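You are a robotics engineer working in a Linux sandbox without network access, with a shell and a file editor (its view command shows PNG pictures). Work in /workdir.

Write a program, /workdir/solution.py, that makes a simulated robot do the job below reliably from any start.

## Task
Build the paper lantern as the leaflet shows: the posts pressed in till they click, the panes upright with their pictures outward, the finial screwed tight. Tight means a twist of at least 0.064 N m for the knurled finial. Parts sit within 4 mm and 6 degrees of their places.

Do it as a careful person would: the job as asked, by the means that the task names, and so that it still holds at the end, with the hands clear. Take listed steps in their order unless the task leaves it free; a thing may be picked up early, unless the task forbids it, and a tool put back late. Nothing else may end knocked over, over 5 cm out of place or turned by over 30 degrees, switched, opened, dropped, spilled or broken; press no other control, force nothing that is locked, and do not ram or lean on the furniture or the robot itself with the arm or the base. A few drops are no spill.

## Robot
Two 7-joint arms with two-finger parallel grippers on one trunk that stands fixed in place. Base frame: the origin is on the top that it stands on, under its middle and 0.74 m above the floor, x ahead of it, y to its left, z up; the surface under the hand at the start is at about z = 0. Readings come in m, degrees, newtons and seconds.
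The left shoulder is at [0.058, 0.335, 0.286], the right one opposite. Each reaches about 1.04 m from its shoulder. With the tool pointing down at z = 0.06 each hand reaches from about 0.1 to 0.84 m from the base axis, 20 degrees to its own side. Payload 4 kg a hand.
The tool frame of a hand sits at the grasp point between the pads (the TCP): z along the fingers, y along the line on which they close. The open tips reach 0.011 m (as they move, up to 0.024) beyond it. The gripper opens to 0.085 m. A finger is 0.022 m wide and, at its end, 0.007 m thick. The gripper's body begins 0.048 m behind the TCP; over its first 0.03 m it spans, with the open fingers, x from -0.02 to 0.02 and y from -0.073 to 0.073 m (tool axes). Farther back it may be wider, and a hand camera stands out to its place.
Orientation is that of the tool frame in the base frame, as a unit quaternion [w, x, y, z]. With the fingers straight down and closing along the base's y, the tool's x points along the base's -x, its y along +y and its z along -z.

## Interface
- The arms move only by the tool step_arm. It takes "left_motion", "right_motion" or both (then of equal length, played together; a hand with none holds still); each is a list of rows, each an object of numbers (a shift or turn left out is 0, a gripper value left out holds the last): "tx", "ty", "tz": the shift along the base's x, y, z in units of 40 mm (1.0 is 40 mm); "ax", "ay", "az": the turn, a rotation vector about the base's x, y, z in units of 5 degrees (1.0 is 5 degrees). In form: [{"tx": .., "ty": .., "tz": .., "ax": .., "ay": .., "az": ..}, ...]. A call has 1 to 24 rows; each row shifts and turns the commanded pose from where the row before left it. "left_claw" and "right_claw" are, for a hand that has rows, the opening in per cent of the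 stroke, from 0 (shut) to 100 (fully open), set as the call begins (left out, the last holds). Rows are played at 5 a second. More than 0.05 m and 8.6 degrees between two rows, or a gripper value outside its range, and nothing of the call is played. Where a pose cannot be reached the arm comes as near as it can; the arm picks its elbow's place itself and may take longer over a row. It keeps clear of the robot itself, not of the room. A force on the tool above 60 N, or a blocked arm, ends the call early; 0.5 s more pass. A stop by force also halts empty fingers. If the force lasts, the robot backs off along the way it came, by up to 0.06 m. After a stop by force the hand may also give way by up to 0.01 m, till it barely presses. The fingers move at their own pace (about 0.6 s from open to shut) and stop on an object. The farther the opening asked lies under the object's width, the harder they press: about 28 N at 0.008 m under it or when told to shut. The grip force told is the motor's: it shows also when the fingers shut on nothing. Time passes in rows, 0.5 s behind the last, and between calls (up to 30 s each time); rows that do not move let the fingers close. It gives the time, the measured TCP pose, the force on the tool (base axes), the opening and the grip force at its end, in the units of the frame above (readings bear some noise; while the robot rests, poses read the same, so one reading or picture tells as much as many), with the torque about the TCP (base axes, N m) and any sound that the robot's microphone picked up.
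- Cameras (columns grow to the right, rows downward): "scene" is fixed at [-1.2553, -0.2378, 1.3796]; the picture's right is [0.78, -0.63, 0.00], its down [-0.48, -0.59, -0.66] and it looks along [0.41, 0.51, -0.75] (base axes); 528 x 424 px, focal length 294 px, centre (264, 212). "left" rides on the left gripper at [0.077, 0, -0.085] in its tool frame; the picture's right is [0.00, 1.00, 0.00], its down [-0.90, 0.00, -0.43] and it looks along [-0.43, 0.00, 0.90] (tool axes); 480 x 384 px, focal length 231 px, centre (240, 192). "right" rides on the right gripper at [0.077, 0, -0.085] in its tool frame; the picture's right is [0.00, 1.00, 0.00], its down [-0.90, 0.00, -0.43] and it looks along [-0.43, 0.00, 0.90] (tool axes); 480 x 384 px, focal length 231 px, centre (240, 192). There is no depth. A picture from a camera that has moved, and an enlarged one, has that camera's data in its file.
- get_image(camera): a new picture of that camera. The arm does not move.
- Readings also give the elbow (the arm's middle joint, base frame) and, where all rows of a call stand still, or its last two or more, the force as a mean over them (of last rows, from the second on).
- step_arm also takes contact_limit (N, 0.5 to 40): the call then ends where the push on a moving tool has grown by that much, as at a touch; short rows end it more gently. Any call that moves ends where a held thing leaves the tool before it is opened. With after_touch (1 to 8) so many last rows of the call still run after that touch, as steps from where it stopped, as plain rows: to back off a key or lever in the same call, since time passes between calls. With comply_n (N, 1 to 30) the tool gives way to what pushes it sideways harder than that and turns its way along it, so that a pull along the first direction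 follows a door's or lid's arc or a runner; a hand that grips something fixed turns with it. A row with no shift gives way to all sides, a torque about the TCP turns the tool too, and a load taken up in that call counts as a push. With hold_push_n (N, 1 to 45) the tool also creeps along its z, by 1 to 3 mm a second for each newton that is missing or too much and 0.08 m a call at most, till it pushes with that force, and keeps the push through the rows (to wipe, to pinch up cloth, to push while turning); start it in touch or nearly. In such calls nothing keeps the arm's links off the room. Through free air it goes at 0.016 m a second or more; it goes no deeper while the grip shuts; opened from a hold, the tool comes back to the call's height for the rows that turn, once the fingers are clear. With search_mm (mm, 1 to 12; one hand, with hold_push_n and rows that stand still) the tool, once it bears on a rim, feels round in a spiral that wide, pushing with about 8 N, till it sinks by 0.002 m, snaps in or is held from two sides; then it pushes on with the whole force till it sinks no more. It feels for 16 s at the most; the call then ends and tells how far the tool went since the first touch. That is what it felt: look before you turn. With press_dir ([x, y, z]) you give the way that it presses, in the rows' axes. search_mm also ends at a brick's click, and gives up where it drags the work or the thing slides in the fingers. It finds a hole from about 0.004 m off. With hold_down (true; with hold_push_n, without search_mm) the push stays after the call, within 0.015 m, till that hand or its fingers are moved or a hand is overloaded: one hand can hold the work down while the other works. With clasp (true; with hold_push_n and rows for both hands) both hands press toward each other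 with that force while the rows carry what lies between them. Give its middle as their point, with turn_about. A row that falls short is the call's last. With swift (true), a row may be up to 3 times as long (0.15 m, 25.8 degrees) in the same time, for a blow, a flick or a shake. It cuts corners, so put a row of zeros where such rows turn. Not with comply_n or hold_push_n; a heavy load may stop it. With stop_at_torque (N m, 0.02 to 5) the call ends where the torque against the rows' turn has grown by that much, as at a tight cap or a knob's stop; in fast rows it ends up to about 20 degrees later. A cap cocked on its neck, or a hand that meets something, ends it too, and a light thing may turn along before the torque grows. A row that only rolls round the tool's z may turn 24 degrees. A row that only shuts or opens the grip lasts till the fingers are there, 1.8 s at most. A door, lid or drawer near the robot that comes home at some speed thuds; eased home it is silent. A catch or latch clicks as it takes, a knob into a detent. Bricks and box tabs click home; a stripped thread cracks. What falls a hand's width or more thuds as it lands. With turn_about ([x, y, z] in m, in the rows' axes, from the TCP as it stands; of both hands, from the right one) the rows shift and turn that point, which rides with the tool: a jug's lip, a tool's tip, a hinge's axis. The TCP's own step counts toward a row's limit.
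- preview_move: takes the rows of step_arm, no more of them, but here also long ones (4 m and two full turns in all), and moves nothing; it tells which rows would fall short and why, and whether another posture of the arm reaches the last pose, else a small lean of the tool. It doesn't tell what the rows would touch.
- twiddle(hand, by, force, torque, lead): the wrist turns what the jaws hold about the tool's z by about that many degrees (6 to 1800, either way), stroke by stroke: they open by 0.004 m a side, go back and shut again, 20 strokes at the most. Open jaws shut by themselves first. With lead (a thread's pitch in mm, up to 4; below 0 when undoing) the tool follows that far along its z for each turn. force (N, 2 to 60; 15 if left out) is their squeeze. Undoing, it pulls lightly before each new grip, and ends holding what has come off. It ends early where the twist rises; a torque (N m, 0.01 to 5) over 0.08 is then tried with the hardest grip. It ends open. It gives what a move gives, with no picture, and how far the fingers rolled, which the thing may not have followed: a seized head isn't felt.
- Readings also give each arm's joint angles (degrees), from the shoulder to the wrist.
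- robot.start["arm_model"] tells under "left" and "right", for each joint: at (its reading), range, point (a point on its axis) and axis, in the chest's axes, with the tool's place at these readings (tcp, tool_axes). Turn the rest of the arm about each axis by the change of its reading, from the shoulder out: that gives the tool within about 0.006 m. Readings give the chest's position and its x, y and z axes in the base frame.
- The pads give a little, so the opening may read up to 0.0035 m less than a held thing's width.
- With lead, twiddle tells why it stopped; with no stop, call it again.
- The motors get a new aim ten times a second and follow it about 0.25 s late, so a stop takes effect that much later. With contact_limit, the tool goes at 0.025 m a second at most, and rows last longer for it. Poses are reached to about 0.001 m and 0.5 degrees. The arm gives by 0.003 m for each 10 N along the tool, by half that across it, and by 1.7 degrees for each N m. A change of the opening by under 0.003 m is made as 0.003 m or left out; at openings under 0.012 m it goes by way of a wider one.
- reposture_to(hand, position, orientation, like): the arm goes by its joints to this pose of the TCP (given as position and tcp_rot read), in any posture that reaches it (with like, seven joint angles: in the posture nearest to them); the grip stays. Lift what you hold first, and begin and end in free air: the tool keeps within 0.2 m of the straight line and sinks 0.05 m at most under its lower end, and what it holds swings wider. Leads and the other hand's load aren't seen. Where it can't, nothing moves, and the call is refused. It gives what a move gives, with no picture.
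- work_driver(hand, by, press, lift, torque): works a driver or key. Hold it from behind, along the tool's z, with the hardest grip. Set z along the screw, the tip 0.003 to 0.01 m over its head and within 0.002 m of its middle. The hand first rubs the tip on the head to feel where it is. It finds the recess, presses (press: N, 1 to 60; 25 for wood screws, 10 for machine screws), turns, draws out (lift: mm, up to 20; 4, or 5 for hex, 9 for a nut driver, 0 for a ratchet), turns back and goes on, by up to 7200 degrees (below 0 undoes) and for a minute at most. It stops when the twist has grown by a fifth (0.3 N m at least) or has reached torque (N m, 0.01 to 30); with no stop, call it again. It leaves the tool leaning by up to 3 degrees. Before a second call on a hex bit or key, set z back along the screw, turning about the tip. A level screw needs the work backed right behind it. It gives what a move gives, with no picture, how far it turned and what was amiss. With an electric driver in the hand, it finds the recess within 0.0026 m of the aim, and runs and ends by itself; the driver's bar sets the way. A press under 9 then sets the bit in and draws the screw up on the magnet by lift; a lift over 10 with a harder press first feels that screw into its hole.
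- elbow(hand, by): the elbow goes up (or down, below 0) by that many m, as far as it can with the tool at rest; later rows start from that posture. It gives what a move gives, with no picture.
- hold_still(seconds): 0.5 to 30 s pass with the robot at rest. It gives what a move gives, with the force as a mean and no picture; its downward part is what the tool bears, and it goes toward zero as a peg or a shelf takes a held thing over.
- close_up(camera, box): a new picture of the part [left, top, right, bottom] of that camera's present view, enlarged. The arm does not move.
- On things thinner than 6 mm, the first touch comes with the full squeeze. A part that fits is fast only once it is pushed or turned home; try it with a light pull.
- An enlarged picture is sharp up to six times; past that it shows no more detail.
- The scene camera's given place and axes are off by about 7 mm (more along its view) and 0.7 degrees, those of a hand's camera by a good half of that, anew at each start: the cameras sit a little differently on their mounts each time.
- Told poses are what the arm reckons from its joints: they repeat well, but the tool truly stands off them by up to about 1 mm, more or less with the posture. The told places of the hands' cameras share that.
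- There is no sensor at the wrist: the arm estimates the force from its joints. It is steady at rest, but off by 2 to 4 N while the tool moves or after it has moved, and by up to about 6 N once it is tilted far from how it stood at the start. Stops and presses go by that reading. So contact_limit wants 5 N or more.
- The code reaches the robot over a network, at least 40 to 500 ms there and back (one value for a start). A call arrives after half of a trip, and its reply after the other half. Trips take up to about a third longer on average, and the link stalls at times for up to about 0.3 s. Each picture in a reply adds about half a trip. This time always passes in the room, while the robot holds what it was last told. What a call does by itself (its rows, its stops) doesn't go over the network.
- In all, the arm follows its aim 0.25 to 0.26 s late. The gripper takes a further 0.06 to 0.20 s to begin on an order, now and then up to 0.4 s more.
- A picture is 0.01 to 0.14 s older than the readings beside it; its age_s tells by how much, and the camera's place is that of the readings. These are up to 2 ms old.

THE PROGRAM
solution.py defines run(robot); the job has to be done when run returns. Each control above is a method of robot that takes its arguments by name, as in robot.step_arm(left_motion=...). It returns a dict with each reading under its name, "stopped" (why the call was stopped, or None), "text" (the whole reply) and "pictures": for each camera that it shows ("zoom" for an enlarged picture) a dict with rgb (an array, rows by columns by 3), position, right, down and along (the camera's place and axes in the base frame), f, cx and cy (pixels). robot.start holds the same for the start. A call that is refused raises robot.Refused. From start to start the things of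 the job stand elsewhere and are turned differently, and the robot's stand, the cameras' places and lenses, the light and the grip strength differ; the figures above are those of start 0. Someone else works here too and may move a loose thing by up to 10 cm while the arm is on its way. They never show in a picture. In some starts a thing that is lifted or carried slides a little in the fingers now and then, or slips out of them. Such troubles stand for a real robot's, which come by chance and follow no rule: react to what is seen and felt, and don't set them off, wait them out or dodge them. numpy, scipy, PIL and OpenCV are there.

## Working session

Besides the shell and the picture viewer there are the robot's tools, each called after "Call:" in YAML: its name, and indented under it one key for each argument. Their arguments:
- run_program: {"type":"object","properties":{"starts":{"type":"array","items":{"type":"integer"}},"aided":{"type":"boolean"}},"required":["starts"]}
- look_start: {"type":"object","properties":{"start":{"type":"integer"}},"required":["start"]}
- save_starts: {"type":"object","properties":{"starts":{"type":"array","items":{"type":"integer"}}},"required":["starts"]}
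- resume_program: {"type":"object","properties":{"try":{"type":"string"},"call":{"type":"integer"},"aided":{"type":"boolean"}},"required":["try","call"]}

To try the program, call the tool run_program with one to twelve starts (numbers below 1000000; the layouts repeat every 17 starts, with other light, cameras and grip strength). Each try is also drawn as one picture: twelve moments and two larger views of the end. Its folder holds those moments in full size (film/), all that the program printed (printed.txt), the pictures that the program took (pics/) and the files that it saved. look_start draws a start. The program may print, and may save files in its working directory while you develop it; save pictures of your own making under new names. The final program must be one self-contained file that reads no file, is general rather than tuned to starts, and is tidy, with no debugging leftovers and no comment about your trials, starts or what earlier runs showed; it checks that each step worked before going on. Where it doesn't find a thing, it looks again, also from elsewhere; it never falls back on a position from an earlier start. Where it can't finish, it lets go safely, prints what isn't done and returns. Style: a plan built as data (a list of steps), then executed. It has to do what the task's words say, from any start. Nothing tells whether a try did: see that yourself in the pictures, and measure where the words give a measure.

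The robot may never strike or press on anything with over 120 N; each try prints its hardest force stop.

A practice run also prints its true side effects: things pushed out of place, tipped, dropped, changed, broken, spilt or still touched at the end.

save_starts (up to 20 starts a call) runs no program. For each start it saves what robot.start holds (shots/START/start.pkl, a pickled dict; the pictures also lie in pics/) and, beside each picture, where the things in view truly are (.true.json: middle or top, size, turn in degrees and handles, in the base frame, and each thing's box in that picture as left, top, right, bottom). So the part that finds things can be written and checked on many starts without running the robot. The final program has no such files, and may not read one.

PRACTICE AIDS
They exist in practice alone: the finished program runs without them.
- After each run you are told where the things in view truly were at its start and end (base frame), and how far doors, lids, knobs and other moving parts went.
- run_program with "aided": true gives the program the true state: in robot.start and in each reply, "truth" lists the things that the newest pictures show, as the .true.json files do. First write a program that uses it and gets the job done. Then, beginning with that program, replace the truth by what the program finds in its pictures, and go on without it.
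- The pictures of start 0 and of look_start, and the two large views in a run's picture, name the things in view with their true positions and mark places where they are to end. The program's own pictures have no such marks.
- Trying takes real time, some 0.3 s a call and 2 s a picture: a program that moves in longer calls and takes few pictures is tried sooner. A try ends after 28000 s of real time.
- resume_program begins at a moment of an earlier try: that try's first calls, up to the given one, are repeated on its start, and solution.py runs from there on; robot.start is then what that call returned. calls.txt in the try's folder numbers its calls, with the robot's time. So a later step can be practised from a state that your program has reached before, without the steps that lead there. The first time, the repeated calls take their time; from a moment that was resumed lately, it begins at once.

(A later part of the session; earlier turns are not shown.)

```bash
cd /workdir && cat src/30_hand.py; cat devtail.py
```

```text
# ---------------------------------------------------------------- arms

class Hand(Frame):
    """One arm with its gripper and camera; its frame is the tool's."""

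    def __init__(self, rig, name):
        super().__init__()
        self.rig, self.name = rig, name
        self.side = 1.0 if name == "left" else -1.0
        start = rig.reply
        model = start["arm_model"][name]
        chest = shift(*start["chest position"])
        chest[:3, :3] = np.transpose(start["chest axes"])
        foot, self.shoulder, _, elbow, _, wrist, _ = apply(chest, model["point"])
        self.upper_arm = np.linalg.norm(elbow - self.shoulder)
        self.forearm = np.linalg.norm(wrist - elbow)
        self.length = np.linalg.norm(apply(chest, model["tcp"]) - wrist)
        self.swivel_sense = np.sign(model["axis"][0][2])
        self.roll_sense = np.sign(np.dot(model["axis"][6], model["tool_axes"][2]))
        self.column = fixed("column", [stack([(0, 48), (335, 48)], sides=16)], shift(*foot[:2]))
        self.parked = fixed("arm", [limb(self.shoulder, self.shoulder + 0.4 * UP, 0.05)])
        self.read_pose()
        self.resync()
        self.mount = inverse(self.pose) @ told_camera(start["pictures"][name])
        self.lens = Frame(np.eye(4))
        self.table_tint = self.held = None

    def reading(self, key):
        return self.rig.reply[f"{self.name}_{key}"]

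    def read_pose(self):
        w, x, y, z = self.reading("tcp_rot")
        self.pose = shift(*self.reading("position"))
        self.pose[:3, :3] = Rotation.from_quat([x, y, z, w]).as_matrix()

    @property
    def opening(self):
        return float(np.clip(self.reading("grip_width"), 0.0, STROKE))

    @property
    def camera(self):
        """The camera's pose in the tool frame, as calibrated."""
        return self.mount @ self.lens.pose

    def posture(self, pose):
        """Reach, wrist bend, last joint's angle and elbow for a tool pose, elbow up."""
        wrist = apply(pose, [0, 0, -self.length])
        reach = np.linalg.norm(wrist - self.shoulder)
        line = unit(wrist - self.shoulder)
        along = (self.upper_arm ** 2 - self.forearm ** 2 + reach ** 2) / (2 * reach)
        out = math.sqrt(max(self.upper_arm ** 2 - along ** 2, 1e-4))
        elbow = self.shoulder + along * line + out * unit(UP - line[2] * line)
        forearm = unit(wrist - elbow) @ pose[:3, :3]
        roll = -self.roll_sense * azimuth(forearm)
        return reach, angle_between(forearm, UP), roll, elbow

    def strain(self, pose):
        """0 for a comfortable tool pose; over 1 where the joints do not allow it."""
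        reach, bend, roll, _ = self.posture(pose)
        return max(0.0, (0.32 - reach) / 0.064, (reach - 0.64) / 0.078, (bend - 90) / 24,
                   (35 - bend) / 23, (abs(roll) - 115) / 55, (0.24 - self.swing(pose)) / 0.1)

    def swing(self, pose):
        """The wrist's distance from the shoulder's upright axis; less where it is behind it."""
        ahead, aside = (apply(pose, [0, 0, -self.length]) - self.shoulder)[:2]
        return math.hypot(max(ahead, 0.0), aside)

    @property
    def twisted(self):
        """Whether the arm has wound itself far out of its upright plane."""
        joints = self.reading("joint angles")
        return abs(joints[2]) > 60 or abs(joints[4]) > 100

    def untwist(self, goal):
        """Goes by the joints to a pose high in the air, with the arm in its upright plane."""
        _, bend, roll, elbow = self.posture(goal)
        wrist = apply(goal, [0, 0, -self.length])
        like = [self.swivel_sense * azimuth(wrist - self.shoulder), angle_between(elbow - self.shoulder, UP),
                0.0, angle_between(elbow - self.shoulder, wrist - elbow), 0.0, bend, roll]
        x, y, z, w = Rotation.from_matrix(goal[:3, :3]).as_quat().tolist()
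        self.rig.call("reposture_to", hand=self.name, position=goal[:3, 3].tolist(), orientation=[w, x, y, z],
                      like=[float(angle) for angle in like])
        self.resync()

    def body(self):
        """The arm and the gripper where they are now."""
        elbow = np.array(self.reading("elbow"))
        wrist, flange = apply(self.pose, [[0, 0, -self.length], [0, 0, -0.2]])
        arm = [limb(self.shoulder, elbow, 0.05), limb(elbow, wrist, 0.048), limb(wrist, flange, 0.046)]
        return [fixed("arm", arm), fixed("gripper", gripper(self.opening), self.pose)]

    def resync(self):
        """Takes the measured pose as the commanded one, after the robot has changed that."""
        self.aim, self.samples = self.pose, 0

    def settle(self):
        """Refines the idea of the commanded pose from a reading in free air."""
        offset, spin = difference(self.aim, self.pose)
        if np.linalg.norm(offset) > 2.2 * MM or np.linalg.norm(spin) > 1.0:
            self.samples = 0
        self.samples += 1
        gain = max(1.0 / self.samples, 0.2)
        self.aim = moved(self.aim, gain * offset, gain * spin)

    def route(self, goals):
        """Poses along straight legs, each turning the way that the last joint allows."""
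        start, roll, poses = self.aim, self.reading("joint angles")[6], []
        for goal in goals:
            offset, _ = difference(start, goal)
            yaw = wrap(azimuth(goal[:3, 1]) - azimuth(start[:3, 1]))
            _, rest = difference(start, moved(goal, spin=(0, 0, -yaw)))
            ways = []
            for swing in (yaw, yaw - math.copysign(360.0, yaw)):
                count = math.ceil(max(np.linalg.norm(offset) / 0.3, 1e-3,
                                      (abs(swing) + np.linalg.norm(rest)) / 45.0))
                leg = [moved(moved(start, offset * k / count, rest * k / count),
                             spin=(0, 0, swing * k / count)) for k in range(1, count + 1)]
                rolls = np.unwrap([roll] + [self.posture(p)[2] for p in [start] + leg], period=360)
                ways.append((max(abs(rolls[-1]), 178.0), abs(swing), rolls[-1], leg))
            _, _, roll, leg = min(ways, key=lambda way: way[:2])
            poses += leg
            start = goal
        return poses

    def rows(self, poses, step=None):
        """Rows that lead from the commanded pose through the poses."""
        rows = []
        for start, end in zip([self.aim] + poses, poses):
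            offset, spin = difference(start, end)
            count = 1
            if step:
                count = math.ceil(max(np.linalg.norm(offset) / step, 1e-3,
                                      np.linalg.norm(spin) / min(8.4, 600 * step)))
            values = [*(offset / 0.04 / count), *(spin / 5.0 / count)]
            rows += [dict(zip(("tx", "ty", "tz", "ax", "ay", "az"), map(float, values)))] * count
        return rows

    def can_follow(self, goals):
        """Asks the robot whether the arm gets through the poses from where it is."""
        try:
            rows = self.rows(self.route(goals))
            text = self.rig.robot.preview_move(**{f"{self.name}_motion": rows})["text"]
        except self.rig.robot.Refused:
            return False
        return "fall short" not in text

    def play(self, rows, opening=None, **options):
        """Plays rows, in as many calls as they need, until one is stopped."""
        if opening is not None:
            options[f"{self.name}_claw"] = float(np.clip(100.0 * opening / STROKE, 0.0, 100.0))
        for first in range(0, len(rows), 24):
            options[f"{self.name}_motion"] = rows[first:first + 24]
            reply = self.rig.call("step_arm", **options)
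            if reply["stopped"]:
                self.resync()
                break
        if self.held and not self.holds(self.held.grasp):
            self.resync()
            raise Trouble(f"the {self.held.name} has left the fingers")
        return reply

    def holds(self, grasp):
        least = max(grasp.width - 5 * MM, 0.4 * grasp.width)
        return least < self.opening < grasp.width + 3 * MM and self.reading("grasp_force") > 2.5

    def move(self, *goals, step=0.048, opening=None):
        """Moves through free air."""
        for way in (goals, goals[-1:]):
            stopped = self.play(self.rows(self.route(way), step) + [STILL], opening)["stopped"]
            distance, angle = gap(goals[-1], self.pose)
            if not stopped and distance < 5 * MM and angle < 3:
                self.aim = goals[-1]
                self.settle()
                return
            self.resync()
            if stopped or distance > 0.03 or angle > 10:
                break
        raise Trouble(f"the {self.name} hand did not arrive: {stopped or 'out of reach'}")

    def home_in(self, goal, point, tolerance):
        """Corrects the tool's place until a point of the tool frame is where the goal puts it."""
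        for _ in range(4):
            miss = apply(goal, point) - apply(self.pose, point)
            if np.linalg.norm(miss * [1, 1, 0.5]) < tolerance:
                break
            self.play(self.rows([moved(self.aim, 0.8 * miss)]) + [STILL])
        self.aim, self.samples = goal, 0

    def feel(self, *goals, step=3 * MM, force=6.0):
        """Moves slowly until the last goal or a touch; tells whether it touched."""
        touched = bool(self.play(self.rows(list(goals), step), contact_limit=force)["stopped"])
        if not touched:
            self.aim = goals[-1]
        return touched

    def press(self, force, rows=[STILL] * 4, **options):
        """Pushes straight down with a force, in newtons, for as long as the rows last."""
        self.play(rows, hold_push_n=force, press_dir=[0.0, 0.0, -1.0], **options)
        self.resync()

    def set_opening(self, opening):
        self.play([STILL] * 4, opening)

    def look(self, points=None, margin=1.15):
        """A picture: the whole one, or the enlarged part that holds the points."""
        box = None if points is None else self.frame_box(points, margin)
        if box is None:
            picture = self.rig.robot.get_image(camera=self.name)["pictures"][self.name]
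        else:
            picture = self.rig.robot.close_up(camera=self.name, box=box)["pictures"]["zoom"]
        self.pose = told_camera(picture) @ inverse(self.mount)
        view = View(picture, self.lens, self.rig.body(), self.table_tint)
        self.table_tint = view.table_tint
        return view

    def frame_box(self, points, margin):
        """The part of the picture that holds the points; None where that is all of it."""
        whole = self.rig.robot.start["pictures"][self.name]
        size = np.array(whole["rgb"].shape[1::-1], float)
        local = apply(inverse(self.pose @ self.camera), points)
        pixels = local[:, :2] / np.maximum(local[:, 2:], 0.02) * whole["f"] + [whole["cx"], whole["cy"]]
        low, high = np.clip(pixels.min(0), 0, size), np.clip(pixels.max(0), 0, size)
        width = 10 * math.ceil(max(margin * ((high - low) / size).max(), 1 / 6) * size[0] / 10)
        if width >= size[0]:
            return None
        extent = size * width / size[0]
        corner = np.round(np.clip((low + high - extent) / 2, 0, size - extent))
        return [round(v) for v in (*corner, *(corner + extent))]

    def viewpoint(self, target, distance, heading, lean):
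        """The tool pose from which the camera sees the target in its middle."""
        axes = pointing_down(heading, lean)
        return shift(*(target - apply(axes @ self.camera, [0, 0, distance]))) @ axes


class Rig:
    """The robot with its latest readings."""

    def __init__(self, robot):
        self.robot, self.reply = robot, robot.start
        self.hands = [Hand(self, "left"), Hand(self, "right")]
        self.stand = [make_mast()] + [hand.column for hand in self.hands]
        self.clicks = 0

    def call(self, tool, **arguments):
        try:
            self.reply = getattr(self.robot, tool)(**arguments)
        except self.robot.Refused as refusal:
            raise Trouble(f"{tool} was refused: {refusal}") from refusal
        for hand in self.hands:
            hand.read_pose()
        heard = " ".join(line for line in self.reply["text"].splitlines() if "heard" in line)
        self.clicks += "snap" in heard or "click" in heard
        return self.reply

    def other(self, hand):
        return self.hands[hand is self.hands[0]]

    def body(self):
        return self.stand + [thing for hand in self.hands for thing in hand.body()]




# ================= development logging (not part of the final program)
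import pickle as _pk, os as _os, time as _time, traceback as _tb
_LOG=open('log.txt','w'); _J=[None]; _N=[0]; _TR={}
def _p(*a): print(*a,file=_LOG,flush=True)
def _ps(T): return '(%.1f %.1f %.1f|y%.1f t%.1f)'%(*(T[:3,3]*1000),azimuth(T[:3,0]),angle_between(T[:3,2],UP))
def _t(): return 't%.0f'%_J[0].rig.reply['time'] if _J[0] else ''
class _Proxy:
    def __init__(s,r): s._r=r; s.start=r.start; s.Refused=r.Refused; s.n=0
    def __getattr__(s,k):
        f=getattr(s._r,k)
        def g(**a):
            s.n+=1
            r=f(**a)
            for t in r.get('truth') or []: _TR.setdefault(t['name'],{})[s.n]=_TR.get(t['name'],{}).get(s.n,[])+[t]
            if k=='preview_move':
                if 'fall short' in r['text']: _p('      #%d preview:'%s.n,r['text'].replace('\n',' ').replace(' (1 is at the shoulder)','').replace('hand would fall short','')[:110])
            elif k not in('get_image','close_up'):
                h='left' if 'left_motion' in a or a.get('hand')=='left' else 'right'
                extra=' | '.join(l for l in r['text'].split('\n') if not l.startswith(('left','right','chest','truth','time')))
                opt={k_:(round(v,1) if isinstance(v,float) else v) for k_,v in a.items() if 'motion' not in k_ and k_!='press_dir'}
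                _p('      #%d t%.1f %s %s n%d %s P%s F%s w%.1f/%.0f J%s %s'%(s.n,r['time'],k[:4],h[0],len(a.get(h+'_motion',[])),opt or '',np.round(np.array(r[h+'_position'])*1000,1).tolist(),r[h+'_wrist_force'],r[h+'_grip_width']*1000,r[h+'_grasp_force'],','.join('%.0f'%v for v in r[h+'_joint angles']),extra[:420]))
            return r
        return g
def _draw(view,things,others):
    im=view.rgb[...,::-1].astype(np.uint8).copy()
    for t in things:
        o=Outline(view,t,[u for u in dict.fromkeys([*things,*others]) if u is not t],3*MM)
        if o.count:
            for p,w in zip(o.pixels,o.match(.4*MM)[1]):
                x,y=np.rint(p).astype(int); im[y:y+2,x:x+2]=(0,255,0) if w>.2 else (255,0,255)
    return cv2.rotate(im,cv2.ROTATE_180)
def _plain(f): return None if f is None else f.world
_fit=fit
def fit(views,things,unknowns,others=(),reach=6*MM,slack=.8*MM):
    _N[0]+=1; t0=_time.process_time()
    _os.makedirs('fits',exist_ok=True)
    sup=_fit(views,things,unknowns,others,reach,slack)
    _p('   fit%03d %s'%(_N[0],_t()),' '.join('%s %.2f %s'%(t.name,sup[t],_ps(t.world) if i==0 else '') for i,t in enumerate(things)),'|',' '.join('%s%s'%(getattr(u.frame,'name',type(u.frame).__name__)[:5],(u.value*u.spread).round(1).tolist()) for u in unknowns if u.spread.max()>.45).replace(', ',',').replace('-0.0','0').replace('0.0','0'),'cpu%.1f'%(_time.process_time()-t0))
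    try: cv2.imwrite('fits/%03d.jpg'%_N[0],np.hstack([_draw(v,things,others) for v in views[:4]]),[1,92])
    except Exception as e: _p('draw failed',e)
    return sup
_ms=Job.measure
def _measure(self,hand,views):
    global fit
    keep=fit; rec=[]
    def quiet(*a,**k):
        r=_fit(*a,**k); rec.append('%.2f'%r[hand.held]); return r
    fit=quiet
    try: r=_ms(self,hand,views)
    finally: fit=keep
    _N[0]+=1; part=hand.held; marks=self.anchor()[1]; o,sp=difference(inverse(part.grasp.pose),part.pose)
    _p('   meas%03d %s'%(_N[0],_t()),part.name,'%.2f'%r,_ps(part.world),'/'.join(rec),'inhand',(o*1000).round(1).tolist(),sp.round(1).tolist(),'base',_ps(self.base.pose),'views',len(views))
    cv2.imwrite('fits/%03d.jpg'%_N[0],np.hstack([_draw(v,[part,*marks],self.known()) for v in views[:4]]),[1,92])
    return r
Job.measure=_measure
_td=Workplace.track_down
def _track(self,part,views,centre,radius,*a):
    global fit
    keep=fit; fit=_fit; t0=_time.process_time()
    try: r=_td(self,part,views,centre,radius,*a)
    finally: fit=keep
    _N[0]+=1; ok=part.pose is not None
    _p('   track%03d %s'%(_N[0],_t()),part.name,'%.2f'%r,ok and _ps(part.world),ok and (part.middle*1000).round(),'r%.2f views %d call %d cpu%.1f'%(radius,len(views),self.rig.robot.n,_time.process_time()-t0),'true',[(t['centre'],t.get('tilt')) for k,h in _TR.items() if part.name.split()[-1] in k and part.name.split()[0] in k and 'rack' not in k and h for t in h[max(h)] if t.get('tilt',0)>5])
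    cv2.imwrite('fits/%03d.jpg'%_N[0],np.hstack([_draw(v,[part]*ok,self.known()) for v in views[:4]]),[1,92])
    return r
Workplace.track_down=_track
def _noted(name):
    f=getattr(Job,name)
    def g(self,x,*a):
        _p('  >',name,getattr(x,'name',''),_t()); r=f(self,x,*a)
        if name=='read_snow': _p('   snow doubtful',x.doubtful,_ps(x.world))
        return r
    setattr(Job,name,g)
for _n in('drag_clear','hand_round','present','regroove','rearrange','put_away','read_snow'): _noted(_n)
_search=search
def search(views,thing,rest,centre,radius,others):
    r=_search(views,thing,rest,centre,radius,others); _p('   search',thing.name,_ps(r[0]),'%.2f'%r[1]); return r
_carry=carry_out
def carry_out(job,name,action,*a):
    _J[0]=job; _p('STEP',name,_t(),'call',job.rig.robot.n)
    st={}
    for i,t in enumerate([job.base,job.leaflet,job.post_rack,job.pane_rack,*job.parts]):
        st[i]=(t.pose,None if t.carrier is None else t.carrier.name)
    _pk.dump(dict(things=st,hands=[(h.lens.pose,h.table_tint,h.mount) for h in job.rig.hands],start={k:v for k,v in job.rig.robot.start.items() if k=='arm_model'},call=job.rig.robot.n),open('state_%02d.pkl'%([s[0] for s in _PLAN]+['letting go']).index(name),'wb'))
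    return _carry(job,name,action,*a)
_PLAN=list(PLAN)
_cg=Job.grasp_plans
def _choose(self,part,grasps,places):
    t0=_time.process_time()
    for r in _cg(self,part,grasps,places):
        g=r[1].pose
        _p('   grasp',part.name,r[0].name,'pick',_ps(part.world@g),'strain %.2f'%r[0].strain(part.world@g),'place',_ps(r[2]@g),'strain %.2f'%r[0].strain(r[2]@g),'cpu%.1f'%(_time.process_time()-t0)); yield r
Job.grasp_plans=_choose
_hi=Hand.home_in
def _home(self,goal,point,tol):
    m0=apply(goal,point)-apply(self.pose,point); _hi(self,goal,point,tol)
    _p('   home_in',(m0*1000).round(1),'->',((apply(goal,point)-apply(self.pose,point))*1000).round(1),'ang %.2f'%gap(goal,self.pose)[1])
Hand.home_in=_home
_ch=Terrain.chart
def _chart(self,views,things):
    _ch(self,views,things)
    im=np.dstack([self.bare*160,self.clutter*200+self.bare*90,np.minimum(self.height*800,255)]).astype(np.uint8)
    for t in things+_J[0].rig.stand: im[t.distance(self.grid+.012*UP)<0]=255
    cv2.imwrite('terrain.png',cv2.resize(im.transpose(1,0,2)[::-1,::-1],None,fx=2,fy=2,interpolation=0))
Terrain.chart=_chart
_ti=Trouble.__init__
def _tinit(self,*a): Exception.__init__(self,*a); _p('   TROUBLE',_t(),*a)
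Trouble.__init__=_tinit
_run=run
def run(robot):
    try: _run(_Proxy(robot))
    finally:
        _p('END',_t()); _pk.dump(_TR,open('truth.pkl','wb'))
```

```bash
cd /workdir && cat src/40_scene.py
```

```text
# ---------------------------------------------------------------- the workplace

PANE_PAINTS = {"house": "yellow", "moon": "blue", "tree": "green", "star": "red"}
GOOD_FIT, CLEAR_FIT = 0.5, 0.7
VIEW_SPREAD = (0.4, 0.4, 0.4, 0.04, 0.04, 0.04)


class Terrain:
    """The bare table, and heights to keep above: over clutter on it and over all beyond it."""

    CELL, CLUTTER, BEYOND = 0.01, 0.065, 0.3
    middle, radius = WORK_CENTRE, math.inf

    def __init__(self):
        ticks = np.arange(-0.95, 0.95, self.CELL)
        self.grid = np.dstack(np.meshgrid(ticks, ticks, [0.0])) + WORK_CENTRE
        self.bare = np.zeros(self.grid.shape[:2], bool)
        self.clutter, self.beyond = self.bare.copy(), self.bare.copy()
        self.height = np.zeros(self.bare.shape)

    def spread(self, cells):
        """Each cell's distance from the nearest of some cells."""
        return cv2.distanceTransform(np.uint8(~cells), cv2.DIST_L2, 3).clip(0, 1e3) * self.CELL

    def chart(self, views, things):
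        table, seen = np.max([evidence([view], [view.depth_map(things)], "table", self.grid) for view in views], axis=0)
        self.bare = table > 0.5
        _, labels, stats, _ = cv2.connectedComponentsWithStats(np.uint8(self.spread(~self.bare) > 0.02))
        large = np.isin(labels, 1 + np.flatnonzero(stats[1:, cv2.CC_STAT_AREA] > 100))
        outline = cv2.convexHull(cv2.findNonZero(np.uint8(self.spread(large) <= 0.03)))
        self.beyond = cv2.fillConvexPoly(np.zeros(large.shape, np.uint8), outline, 1) == 0
        self.clutter = (seen > 0) & ~self.bare & ~self.beyond
        self.discount(things)

    def discount(self, things):
        """Takes known things out of the clutter, and with them whatever is too small to count."""
        for thing in things:
            self.clutter &= thing.distance(self.grid + 0.012 * UP) > 0.03
        self.clutter &= self.spread(self.spread(~self.clutter) > 0.03) < 0.05
        self.height = np.maximum(self.CLUTTER * np.clip(1.5 - self.spread(self.clutter) / 0.02, 0, 1),
                                 np.minimum(6 * self.spread(~self.beyond), self.BEYOND))

    def match(self, thing):
        """The pose in which a large thing covers most of the clutter; None where it covers little."""
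        count = math.ceil(thing.radius / self.CELL) + 3
        patch = np.dstack(np.meshgrid(*[np.arange(-count, count + 1) * self.CELL] * 2, [1 * MM]))
        best = 0.6, None
        for yaw in range(0, int(thing.period), 3):
            outside = thing.solids[0].distance(apply(turn(z=-yaw), patch))
            inner, ring = np.float32(outside < 0), np.float32((outside > 0) & (outside < 0.03))
            score = cv2.filter2D(np.float32(self.clutter), -1, inner / inner.sum() - 0.3 * ring / ring.sum())
            peak = np.unravel_index(score.argmax(), score.shape)
            if score[peak] > best[0]:
                best = score[peak], shift(*self.grid[peak]) @ turn(z=yaw)
        return best[1]

    def cells(self, points):
        index = np.rint((points - self.grid[0, 0]) / self.CELL).astype(int).clip(0, len(self.grid) - 1)
        return index[..., 1], index[..., 0]

    def distance(self, points):
        return points[:, 2] - self.height[self.cells(points)]

    def spare(self):
        """How far each cell is from anything but bare table."""
        return self.spread(~self.bare | (self.height > 0))


class Workplace:
    """What is known of the things on the table, and the ways to look at and get about them."""

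    def __init__(self, robot):
        self.rig = Rig(robot)
        self.base, self.leaflet = make_base(), make_leaflet()
        self.post_rack, self.pane_rack = make_post_rack(), make_pane_rack()
        self.posts = [make_post() for _ in SOCKETS]
        self.panes = {picture: make_pane(picture, paint) for picture, paint in PANE_PAINTS.items()}
        self.tea_light, self.roof, self.finial = make_tea_light(), make_roof(), make_finial()
        self.parts = [*self.posts, self.tea_light, *self.panes.values(), self.roof, self.finial]
        self.terrain = Terrain()

    def known(self, *but):
        """The things whose places are known, but for some and what they carry."""
        things = [self.base, self.leaflet, self.post_rack, self.pane_rack, *self.parts]
        return [t for t in things if t.pose is not None and t not in but and t.carrier not in but]

    def load(self, carrier):
        return [part for part in self.parts if part.pose is not None and part.carrier is carrier]

    # ------------------------------------------------------------ getting about

    def obstacles(self, hand):
        return self.known(hand) + self.rig.stand + self.rig.other(hand).body()

    def passable(self, hand, start, goals, opening):
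        """Whether hand and load keep well off all things on the way through the goals."""
        things = self.known(hand) + [self.terrain]
        robot = self.rig.stand + self.rig.other(hand).body()
        poses = hand.route([start] + goals)[len(hand.route([start])) - 1:]
        ends = start, goals[-1]
        least_swing = min(0.14, *(hand.swing(pose) - MM for pose in ends))
        least_room = max(-4 * MM, min(0, *(clearance(p, opening, robot)[0] - MM for p in ends)))
        for a, b in zip(poses, poses[1:]):
            offset, spin = difference(a, b)
            count = math.ceil(max(np.linalg.norm(offset) / 0.03, np.linalg.norm(spin) / 15, 1))
            for share in np.linspace(0, 1, count + 1):
                pose = moved(a, share * offset, share * spin)
                if hand.swing(pose) < least_swing:
                    return False
                if clearance(pose, opening, things)[0] < 0.02:
                    return False
                if clearance(pose, opening, robot)[0] < least_room:
                    return False
                if hand.held:
                    dots = apply(pose @ hand.held.pose, hand.held.solids[0].dots(0.012))
                    if room(dots, things).min() < 0.02 or room(dots, robot).min() < 0.005:
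                        return False
        return True

    def way_to(self, hand, goal, opening, onward=()):
        """Poses that lead up, across and down to a goal, as low and straight as is safe."""
        start = hand.aim
        middle = (start[:3, 3] + goal[:3, 3]) / 2
        outward = unit((middle - hand.shoulder) * [1, 1, 0] + [0.03, 0, 0])
        halfway = hand.route([goal])
        halfway = halfway[(len(halfway) - 1) // 2]
        for bulge in (0.0, 0.1, 0.2):
            via = [moved(halfway, middle - halfway[:3, 3] + bulge * outward)] if bulge else []
            refusals = 0
            for z in min(start[2, 3], goal[2, 3]) + np.array([0.0, 0.04, 0.08, 0.13, 0.19, 0.26, 0.34]):
                first, *across = [at_height(pose, max(z, pose[2, 3])) for pose in [start, *via, goal]]
                way = [first] * int(z > start[2, 3] + MM) + across + [goal] * int(z > goal[2, 3] + MM)
                if refusals < 2 and self.passable(hand, first, across, max(hand.opening, opening)):
                    if hand.can_follow(way + list(onward)):
                        return way
                    refusals += 1
        return []

    def travel(self, hand, goal, opening=None, onward=()):
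        """Moves to a goal, if there is a safe way to it and the arm could go onward from there."""
        way = self.way_to(hand, goal, opening or 0.0, onward)
        if not way and hand.twisted:
            self.park(hand)
            way = self.way_to(hand, goal, opening or 0.0, onward)
        if way:
            hand.move(*way, opening=opening)
        return bool(way)

    def must_travel(self, hand, goal):
        if not self.travel(hand, goal):
            self.park(self.rig.other(hand))
            self.park(hand)
            if not self.travel(hand, goal):
                raise Trouble(f"there is no free way for the {hand.name} hand")

    def perch(self, hand, forward, sideways, lean=2.0):
        """A pose high over the table, with the camera looking toward the other arm."""
        return shift(forward, hand.side * sideways, 0.42) @ pointing_down(-90 * hand.side, lean)

    def park(self, hand):
        """Takes a hand out of the way, and its arm into an easy posture."""
        lantern = 0.0 if self.base.pose is None else hand.side * self.base.pose[1, 3]
        goal = self.perch(hand, 0.37, max(0.57, lantern + 0.47))
        if gap(hand.pose, goal)[0] > 0.02:
            way = self.way_to(hand, goal, 0.0)
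            if way:
                hand.move(*way)
            else:
                hand.move(at_height(hand.aim, max(hand.aim[2, 3], 0.36)))
                hand.untwist(goal)
        if hand.twisted:
            hand.untwist(goal)

    # ------------------------------------------------------------ looking

    def vantages(self, hand, points, distances, leans, ignored=()):
        """Poses from which a free hand sees the points, as (worth, heading, pose)."""
        target = (points.min(0) + points.max(0)) / 2
        obstacles = self.obstacles(hand)
        found = []
        for heading, distance, lean in itertools.product(range(0, 360, 20), distances, leans):
            pose = hand.viewpoint(target, distance, heading, lean)
            strain = hand.strain(pose)
            if strain < 0.85 and clearance(pose, STROKE, obstacles + [self.terrain])[0] > 0.025:
                eye = apply(pose, hand.camera[:3, 3])
                entries = [thing.entry(eye, points - eye) for thing in obstacles if thing not in ignored]
                seen = np.mean(np.min(entries, axis=0) > 0.98)
                found.append((seen - 0.3 * strain - 0.6 * distance / distances[0], heading, pose))
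        return found

    def tour(self, hand, things, distances, leans, earlier=(), along=np.zeros(3)):
        """Views of some things, one for each distance, from new headings or along a line."""
        points = np.vstack([thing.extent for thing in things])
        self.park(self.rig.other(hand))
        views, headings = [], [azimuth(view.camera[:3, 2]) for view in earlier]
        for distance in distances:
            def worth(vantage):
                apart = min([abs(wrap(vantage[1] - h)) for h in headings] + [100])
                facing = abs((vantage[2] @ hand.camera)[:3, 2] @ along)
                return vantage[0] + apart / 100 + 2 * facing - gap(hand.pose, vantage[2])[1] / 700

            vantages = self.vantages(hand, points, distance * np.array([1, 1.35, 1.8]), leans, things)
            for _, heading, pose in sorted(vantages, key=worth, reverse=True)[:4]:
                if self.travel(hand, pose, STROKE):
                    views.append(hand.look(points, 1.2 + 0.03 / np.ptp(points, axis=0).max()))
                    headings.append(heading)
                    break
        return views

    def free_hands(self):
        return [hand for hand in self.rig.hands if not hand.held]

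    def nearest_hand(self, point):
        """The free hand that works most easily over a point."""
        def unease(hand):
            return abs(np.linalg.norm((point - hand.shoulder)[:2]) - 0.36)
        return min(self.free_hands(), key=unease)

    def survey(self, forward=0.3):
        """Wide views of the whole work area from the free hands."""
        views = []
        for hand in sorted(self.rig.hands, key=lambda hand: -hand.side * hand.pose[1, 3]):
            self.park(hand)
        for hand in self.free_hands():
            for sideways, lean in ((0.52, 2.0), (0.12, 12.0)):
                if self.travel(hand, self.perch(hand, forward, sideways, lean), STROKE):
                    views.append(hand.look())
            self.park(hand)
        return views

    def spot(self, thing, views, centre, radius, rests, ruled_out=()):
        """Puts a thing where its colours are best seen; tells whether they are seen at all."""
        others = self.known(thing) + list(ruled_out)
        pose, score = max((search(views, thing, rest, centre, radius, others) for rest in rests),
                          key=lambda found: found[1])
        if score > 0.08:
            thing.pose, thing.carrier, thing.askew = pose, None, False
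        return score > 0.08

    def looseness(self, thing):
        """How far a thing at rest may be from where it is thought to be."""
        if thing.carrier is self.pane_rack:
            return 1.2, 1.5, 0.3, 0.3, 1.2, 1
        if thing.carrier is self.post_rack:
            return 1.5, 1.5, 0.3, 0.5, 0.5, 2.5
        if thing.holder:
            return 4, 1, 4, 2, 4, 2
        if thing.askew:
            return 2.5, 2.5, 2.5, 3, 3, 3
        yaw = 0 if thing.period == 1 and thing.upright else min(12.0, 0.25 / thing.radius)
        return 4.5, 4.5, 0.3, 0, 0, yaw

    def refine(self, thing, views, spread, reach):
        """Fits a thing to the views; gives the share of its outline that is really there."""
        unknowns = [Unknown(thing, spread, shift(*apply(thing.pose, thing.centre)))]
        unknowns += [Unknown(view, VIEW_SPREAD) for view in views[1:]]
        return fit(views, [thing], unknowns, self.known(thing) + self.load(thing), reach)[thing]

    def open_ground(self, points):
        """Which points lie on the table, and not under the leaflet."""
        return ~self.terrain.beyond[self.terrain.cells(points)] & (self.leaflet.distance(points + MM * UP) > 0)

    def track_down(self, part, views, centre, radius, ruled_out=()):
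        """Gives a part the pose, in any attitude, that suits the views best; tells how well."""
        stray = Stray(views, part, centre, radius, self.known(part) + list(ruled_out), self.open_ground)
        fits = [(0.0, 0.0, part.pose)]
        for part.pose in stray.poses(8):
            part.carrier, part.askew = None, True
            support = self.refine(part, views, self.looseness(part), 14 * MM)
            score = stray.score(part.pose)
            fits.append((support + score, support * (score > 0.08), part.pose))
        _, support, part.pose = max(fits, key=lambda found: found[0])
        return support

    def settle(self, part, views):
        """Gives a part the best pose of those in which it rests on the table; tells how well it suits."""
        centre, fits = part.middle, [(0.0, part.pose)]
        for rest in part.rests:
            if self.spot(part, views, centre, 0.03, [rest]):
                fits.append((self.refine(part, views, self.looseness(part), 14 * MM), part.pose))
        support, part.pose = max(fits, key=lambda found: found[0])
        return support

    def inspect(self, thing):
        """Looks closely where a thing seems to be; gives the views if it is there."""
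        centre, distance = thing.middle, 0.19 + 1.2 * thing.radius
        hand = self.nearest_hand(centre)
        views = self.tour(hand, [thing, *self.load(thing)], (distance,) * 2, (-12, 5))
        if not views:
            return []
        if thing not in self.parts:
            support = self.refine(thing, views, self.looseness(thing), 14 * MM)
        else:
            support = 0.0 if thing.passing else self.settle(thing, views)
            if support < CLEAR_FIT:
                resting = support, thing.pose, False
                views += self.tour(hand, [thing], (distance,), (-25, -12), views)
                fallen = self.track_down(thing, views, centre, thing.radius + 0.04) - 0.05, thing.pose, True
                support, thing.pose, thing.askew = max(resting, fallen, key=lambda found: found[0])
        if support <= GOOD_FIT:
            return []
        self.terrain.discount([thing])
        if thing in self.panes.values():
            self.read_snow(thing, views)
        return views

    def sightings(self, last):
        """Views to search in, with the range: first around the last known place, then all over."""
        def around(point, views):
            area = fixed("area", [block(150, 150, (0, 40))], shift(*point[:2]))
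            return views + self.tour(self.nearest_hand(point), [area], (0.4, 0.4), (0, 12), views)

        views = []
        for _ in range(2) if last is not None else ():
            views = around(last, views)
            yield views, last, 0.22
        yield self.survey(), WORK_CENTRE, WORK_RADIUS
        for aside in sorted((-0.45, -0.15, 0.15, 0.45), key=lambda y: abs(y if last is None else y - last[1])):
            point = WORK_CENTRE + [0, aside, 0]
            yield around(point, []), point, 0.26

    def locate(self, thing):
        """Finds a thing that is not where it was thought to be; gives close views of it."""
        believed = thing.pose
        last = thing.last_seen if believed is None else thing.middle
        for views, centre, radius in self.sightings(last):
            ruled_out = []

            def sighted():
                if thing in self.parts and radius < WORK_RADIUS:
                    return self.track_down(thing, views, centre, radius, ruled_out) > 0.4
                return self.spot(thing, views, centre, radius, thing.rests, ruled_out)

            while len(ruled_out) < 2 and views and sighted():
                close = self.inspect(thing)
                if close:
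                    return close
                ruled_out.append(fixed("mistake", thing.solids, thing.pose))
            thing.pose = believed
        raise Trouble(f"the {thing.name} is nowhere to be seen")

    def take_stock(self):
        """Finds all things roughly, in wide views."""
        views = self.survey()
        self.terrain.chart(views, [])
        self.leaflet.pose = self.terrain.match(self.leaflet)
        if self.leaflet.pose is None:
            raise Trouble("the leaflet is not to be seen")
        fit(views, [self.leaflet], [Unknown(self.leaflet, (6, 12, 0, 0, 0, 2))], (), 0.03, 4 * MM)
        for thing in (self.base, self.roof, self.pane_rack, self.post_rack, self.tea_light, self.finial):
            rests = thing.rests[:2 if thing is self.finial else 1]
            self.spot(thing, views, WORK_CENTRE, WORK_RADIUS, rests)
            for parts, rack, slots in self.racks():
                for part, slot in zip(parts, slots) if thing is rack and rack.pose is not None else ():
                    part.pose, part.carrier = slot, rack
        self.terrain.chart(views, self.known())

    def free_spots(self, part):
        """Points on the bare table, well away from all things: a few in easy reach of each arm."""
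        spare = self.terrain.spare()
        points, spare = self.terrain.grid[spare > 0.035], spare[spare > 0.035]
        for thing in self.known(part) + self.rig.stand:
            spare = np.minimum(spare, thing.distance(points + 0.012 * UP) - 0.03 * (thing is self.base))
        spots = []
        for hand in self.rig.hands:
            ahead, aside, _ = (points - hand.shoulder).T
            price = (((np.hypot(ahead, aside) - 0.4) / 0.15) ** 2 + np.arctan2(aside, ahead) ** 4
                     - np.minimum(spare, 0.09) / 0.03 + np.linalg.norm(points - self.base.middle, axis=1) / 0.4)
            price[spare < 0.035] = math.inf
            for _ in range(4):
                for spot in spots:
                    price[np.linalg.norm(points - spot, axis=1) < 0.07] = math.inf
                if price.min(initial=math.inf) < 2:
                    spots.append(points[price.argmin()])
        return spots

    def racks(self):
        return [(self.posts, self.post_rack, POST_SLOTS), (list(self.panes.values()), self.pane_rack, PANE_SLOTS)]

    def base_in(self, view, rough):
        """The base's pose as one view alone shows it; None where it shows it badly."""
        base, others = self.base, self.known(self.base)
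        base.pose, _ = search([view], base, np.eye(4), rough[:3, 3], 0.03, others)
        fit([view], [base], [Unknown(base, (5, 5, 5, 0, 0, 3))], others, 16 * MM)
        mark = base.marks[0].dots(4 * MM) * [1, 0.8, 1]
        mark[:, 0] = 0.5 * (mark[:, 0] + mark[:, 0].mean())
        poses = [base.pose @ turn(z=angle) for angle in SQUARE]
        whiteness = [coverage(view, apply(pose, mark), "white", ())[0] for pose in poses]
        base.pose = poses[int(np.argmax(whiteness))]
        support = fit([view], [base], [Unknown(base, (2, 2, 2, 0.3, 0.3, 1))], others)[base]
        found, base.pose = base.pose, rough
        return found if max(whiteness) > 0.3 and support > 0.6 else None

    def calibrate(self, name):
        """Learns how a hand's camera sits on its mount, from views of the base all round."""
        hand, base = next(hand for hand in self.rig.hands if hand.name == name), self.base
        hand.lens.pose = np.eye(4)
        if base.pose is None:
            self.locate(base)
        views = self.tour(hand, [base], (0.24, 0.34, 0.24, 0.3), (0, 12))
        found = [(view, self.base_in(view, base.pose)) for view in views]
        found = [(view, pose) for view, pose in found if pose is not None]
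        if len(found) >= 3:
            views, poses = zip(*found)
            terms = np.vstack([np.hstack([np.eye(3, 2), -view.camera[:3, :3]]) for view in views] + [0.1 * np.eye(5)[2:]])
            places = np.concatenate([pose[:3, 3] for pose in poses] + [np.zeros(3)])
            solution = np.linalg.lstsq(terms, places, rcond=None)[0]
            base.pose, hand.lens.pose = shift(*solution[:2]) @ turn(z=azimuth(poses[0][:3, 0])), shift(*solution[2:])
            unknowns = [Unknown(base, (3, 3, 0, 0, 0, 1), roam=0), Unknown(hand.lens, (2, 2, 3, 0.5, 0.5, 0.5), roam=0)]
            unknowns += [Unknown(view, VIEW_SPREAD, roam=4) for view in views]
            support = fit(views, [base], unknowns, self.known(base), 8 * MM, 1.2 * MM)[base]
            if support > 0.65 and max(gap(view.pose, unknown.start)[0] for view, unknown in zip(views, unknowns[2:])) < 2 * MM:
                return
        hand.lens.pose = np.eye(4)
        self.locate(base)
        raise Trouble("the views of the base do not agree")

    def read_rack(self, parts, rack, slots):
        """Finds which of the parts stands in which slot of their rack, and which way round."""
        views = (rack.pose is not None and self.inspect(rack)) or self.locate(rack)
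        flat = rack is self.pane_rack
        dummies = [fixed("slot", parts[0].solids, rack.pose @ slot) for slot in slots]
        if flat:
            views += self.tour(self.nearest_hand(rack.middle), dummies, (0.36,), (-25, -10), along=rack.pose[:3, 0])
        face = np.array([(0, y, z) for y in np.linspace(-0.7, 0.7, 9) for z in np.linspace(0.35, 0.9, 9)])

        def shown(thing, paint, neighbours):
            """For each view the share of a paint in a thing's middle, and a weight signed by the side seen."""
            found = []
            for view in views:
                points = apply(thing.world, face * thing.corners.max(0))
                share, visible = coverage(view, points, paint, [n for n in neighbours if n is not thing])
                frontal = unit(view.eye - thing.middle) @ thing.world[:3, 0] if flat else 1.0
                found.append((share, visible * frontal ** 3))
            return np.transpose(found)

        free = list(dummies)
        lost = [part for part in parts if part.pose is None]
        for part in self.load(rack) + lost:
            shares = [shown(dummy, part.paint, dummies) for dummy in free]
            shares = [np.average(share, weights=np.abs(weight) + 1e-6) for share, weight in shares]
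            if max(shares, default=0.0) > 0.2:
                part.pose, part.carrier = inverse(rack.pose) @ free.pop(int(np.argmax(shares))).pose, rack
            elif part.carrier is rack:
                part.forget()
        standing = self.load(rack)
        spread = (0.6, 1.5, 0.3, 0.3, 3, 0.7) if flat else (0.7, 0.7, 0.3, 0.7, 0.7, 2)
        support = fit(views, standing, [Unknown(part, spread) for part in standing], self.known(), 8 * MM)
        for pane in standing if flat else ():
            coloured, weight = shown(pane, pane.paint, standing)
            white, _ = shown(pane, "paper", standing)
            if (np.minimum(1 - coloured + white, 0.3) - 0.14) @ weight > 0:
                pane.pose = pane.pose @ turn(z=180)
            pane.doubtful = False
        for part in standing:
            if part in lost and part.last_seen is not None and support[part] < GOOD_FIT:
                part.pose = part.carrier = None

    def read_snow(self, pane, views):
        """Turns a pane's pose so that the white band is under its picture.

        Where no view shows the band, the picture is taken to face away from the last view.
        """
        band = np.array([(-1.2, y, z) for y in np.linspace(-28, 28, 9) for z in (4, 7, 10)]) * MM
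        pivot, found = shift(*pane.centre), []
        for flip in (turn(), turn(x=180), turn(y=180), turn(z=180)):
            symmetry = pivot @ flip @ inverse(pivot)
            pose = pane.world @ symmetry
            for view in views:
                share, visible = coverage(view, apply(pose, band), pane.paint, self.known(pane))
                if visible > 0.5 and unit(pane.middle - view.eye) @ pose[:3, 0] > 0.3:
                    found.append((share, symmetry))
        share, symmetry = min(found, key=lambda sight: sight[0], default=(1.0, None))
        pane.doubtful = share > 0.3
        if pane.doubtful:
            symmetry = turn(z=180 * ((pane.middle - views[-1].eye) @ pane.world[:3, 0] > 0))
        pane.pose = pane.pose @ symmetry
```

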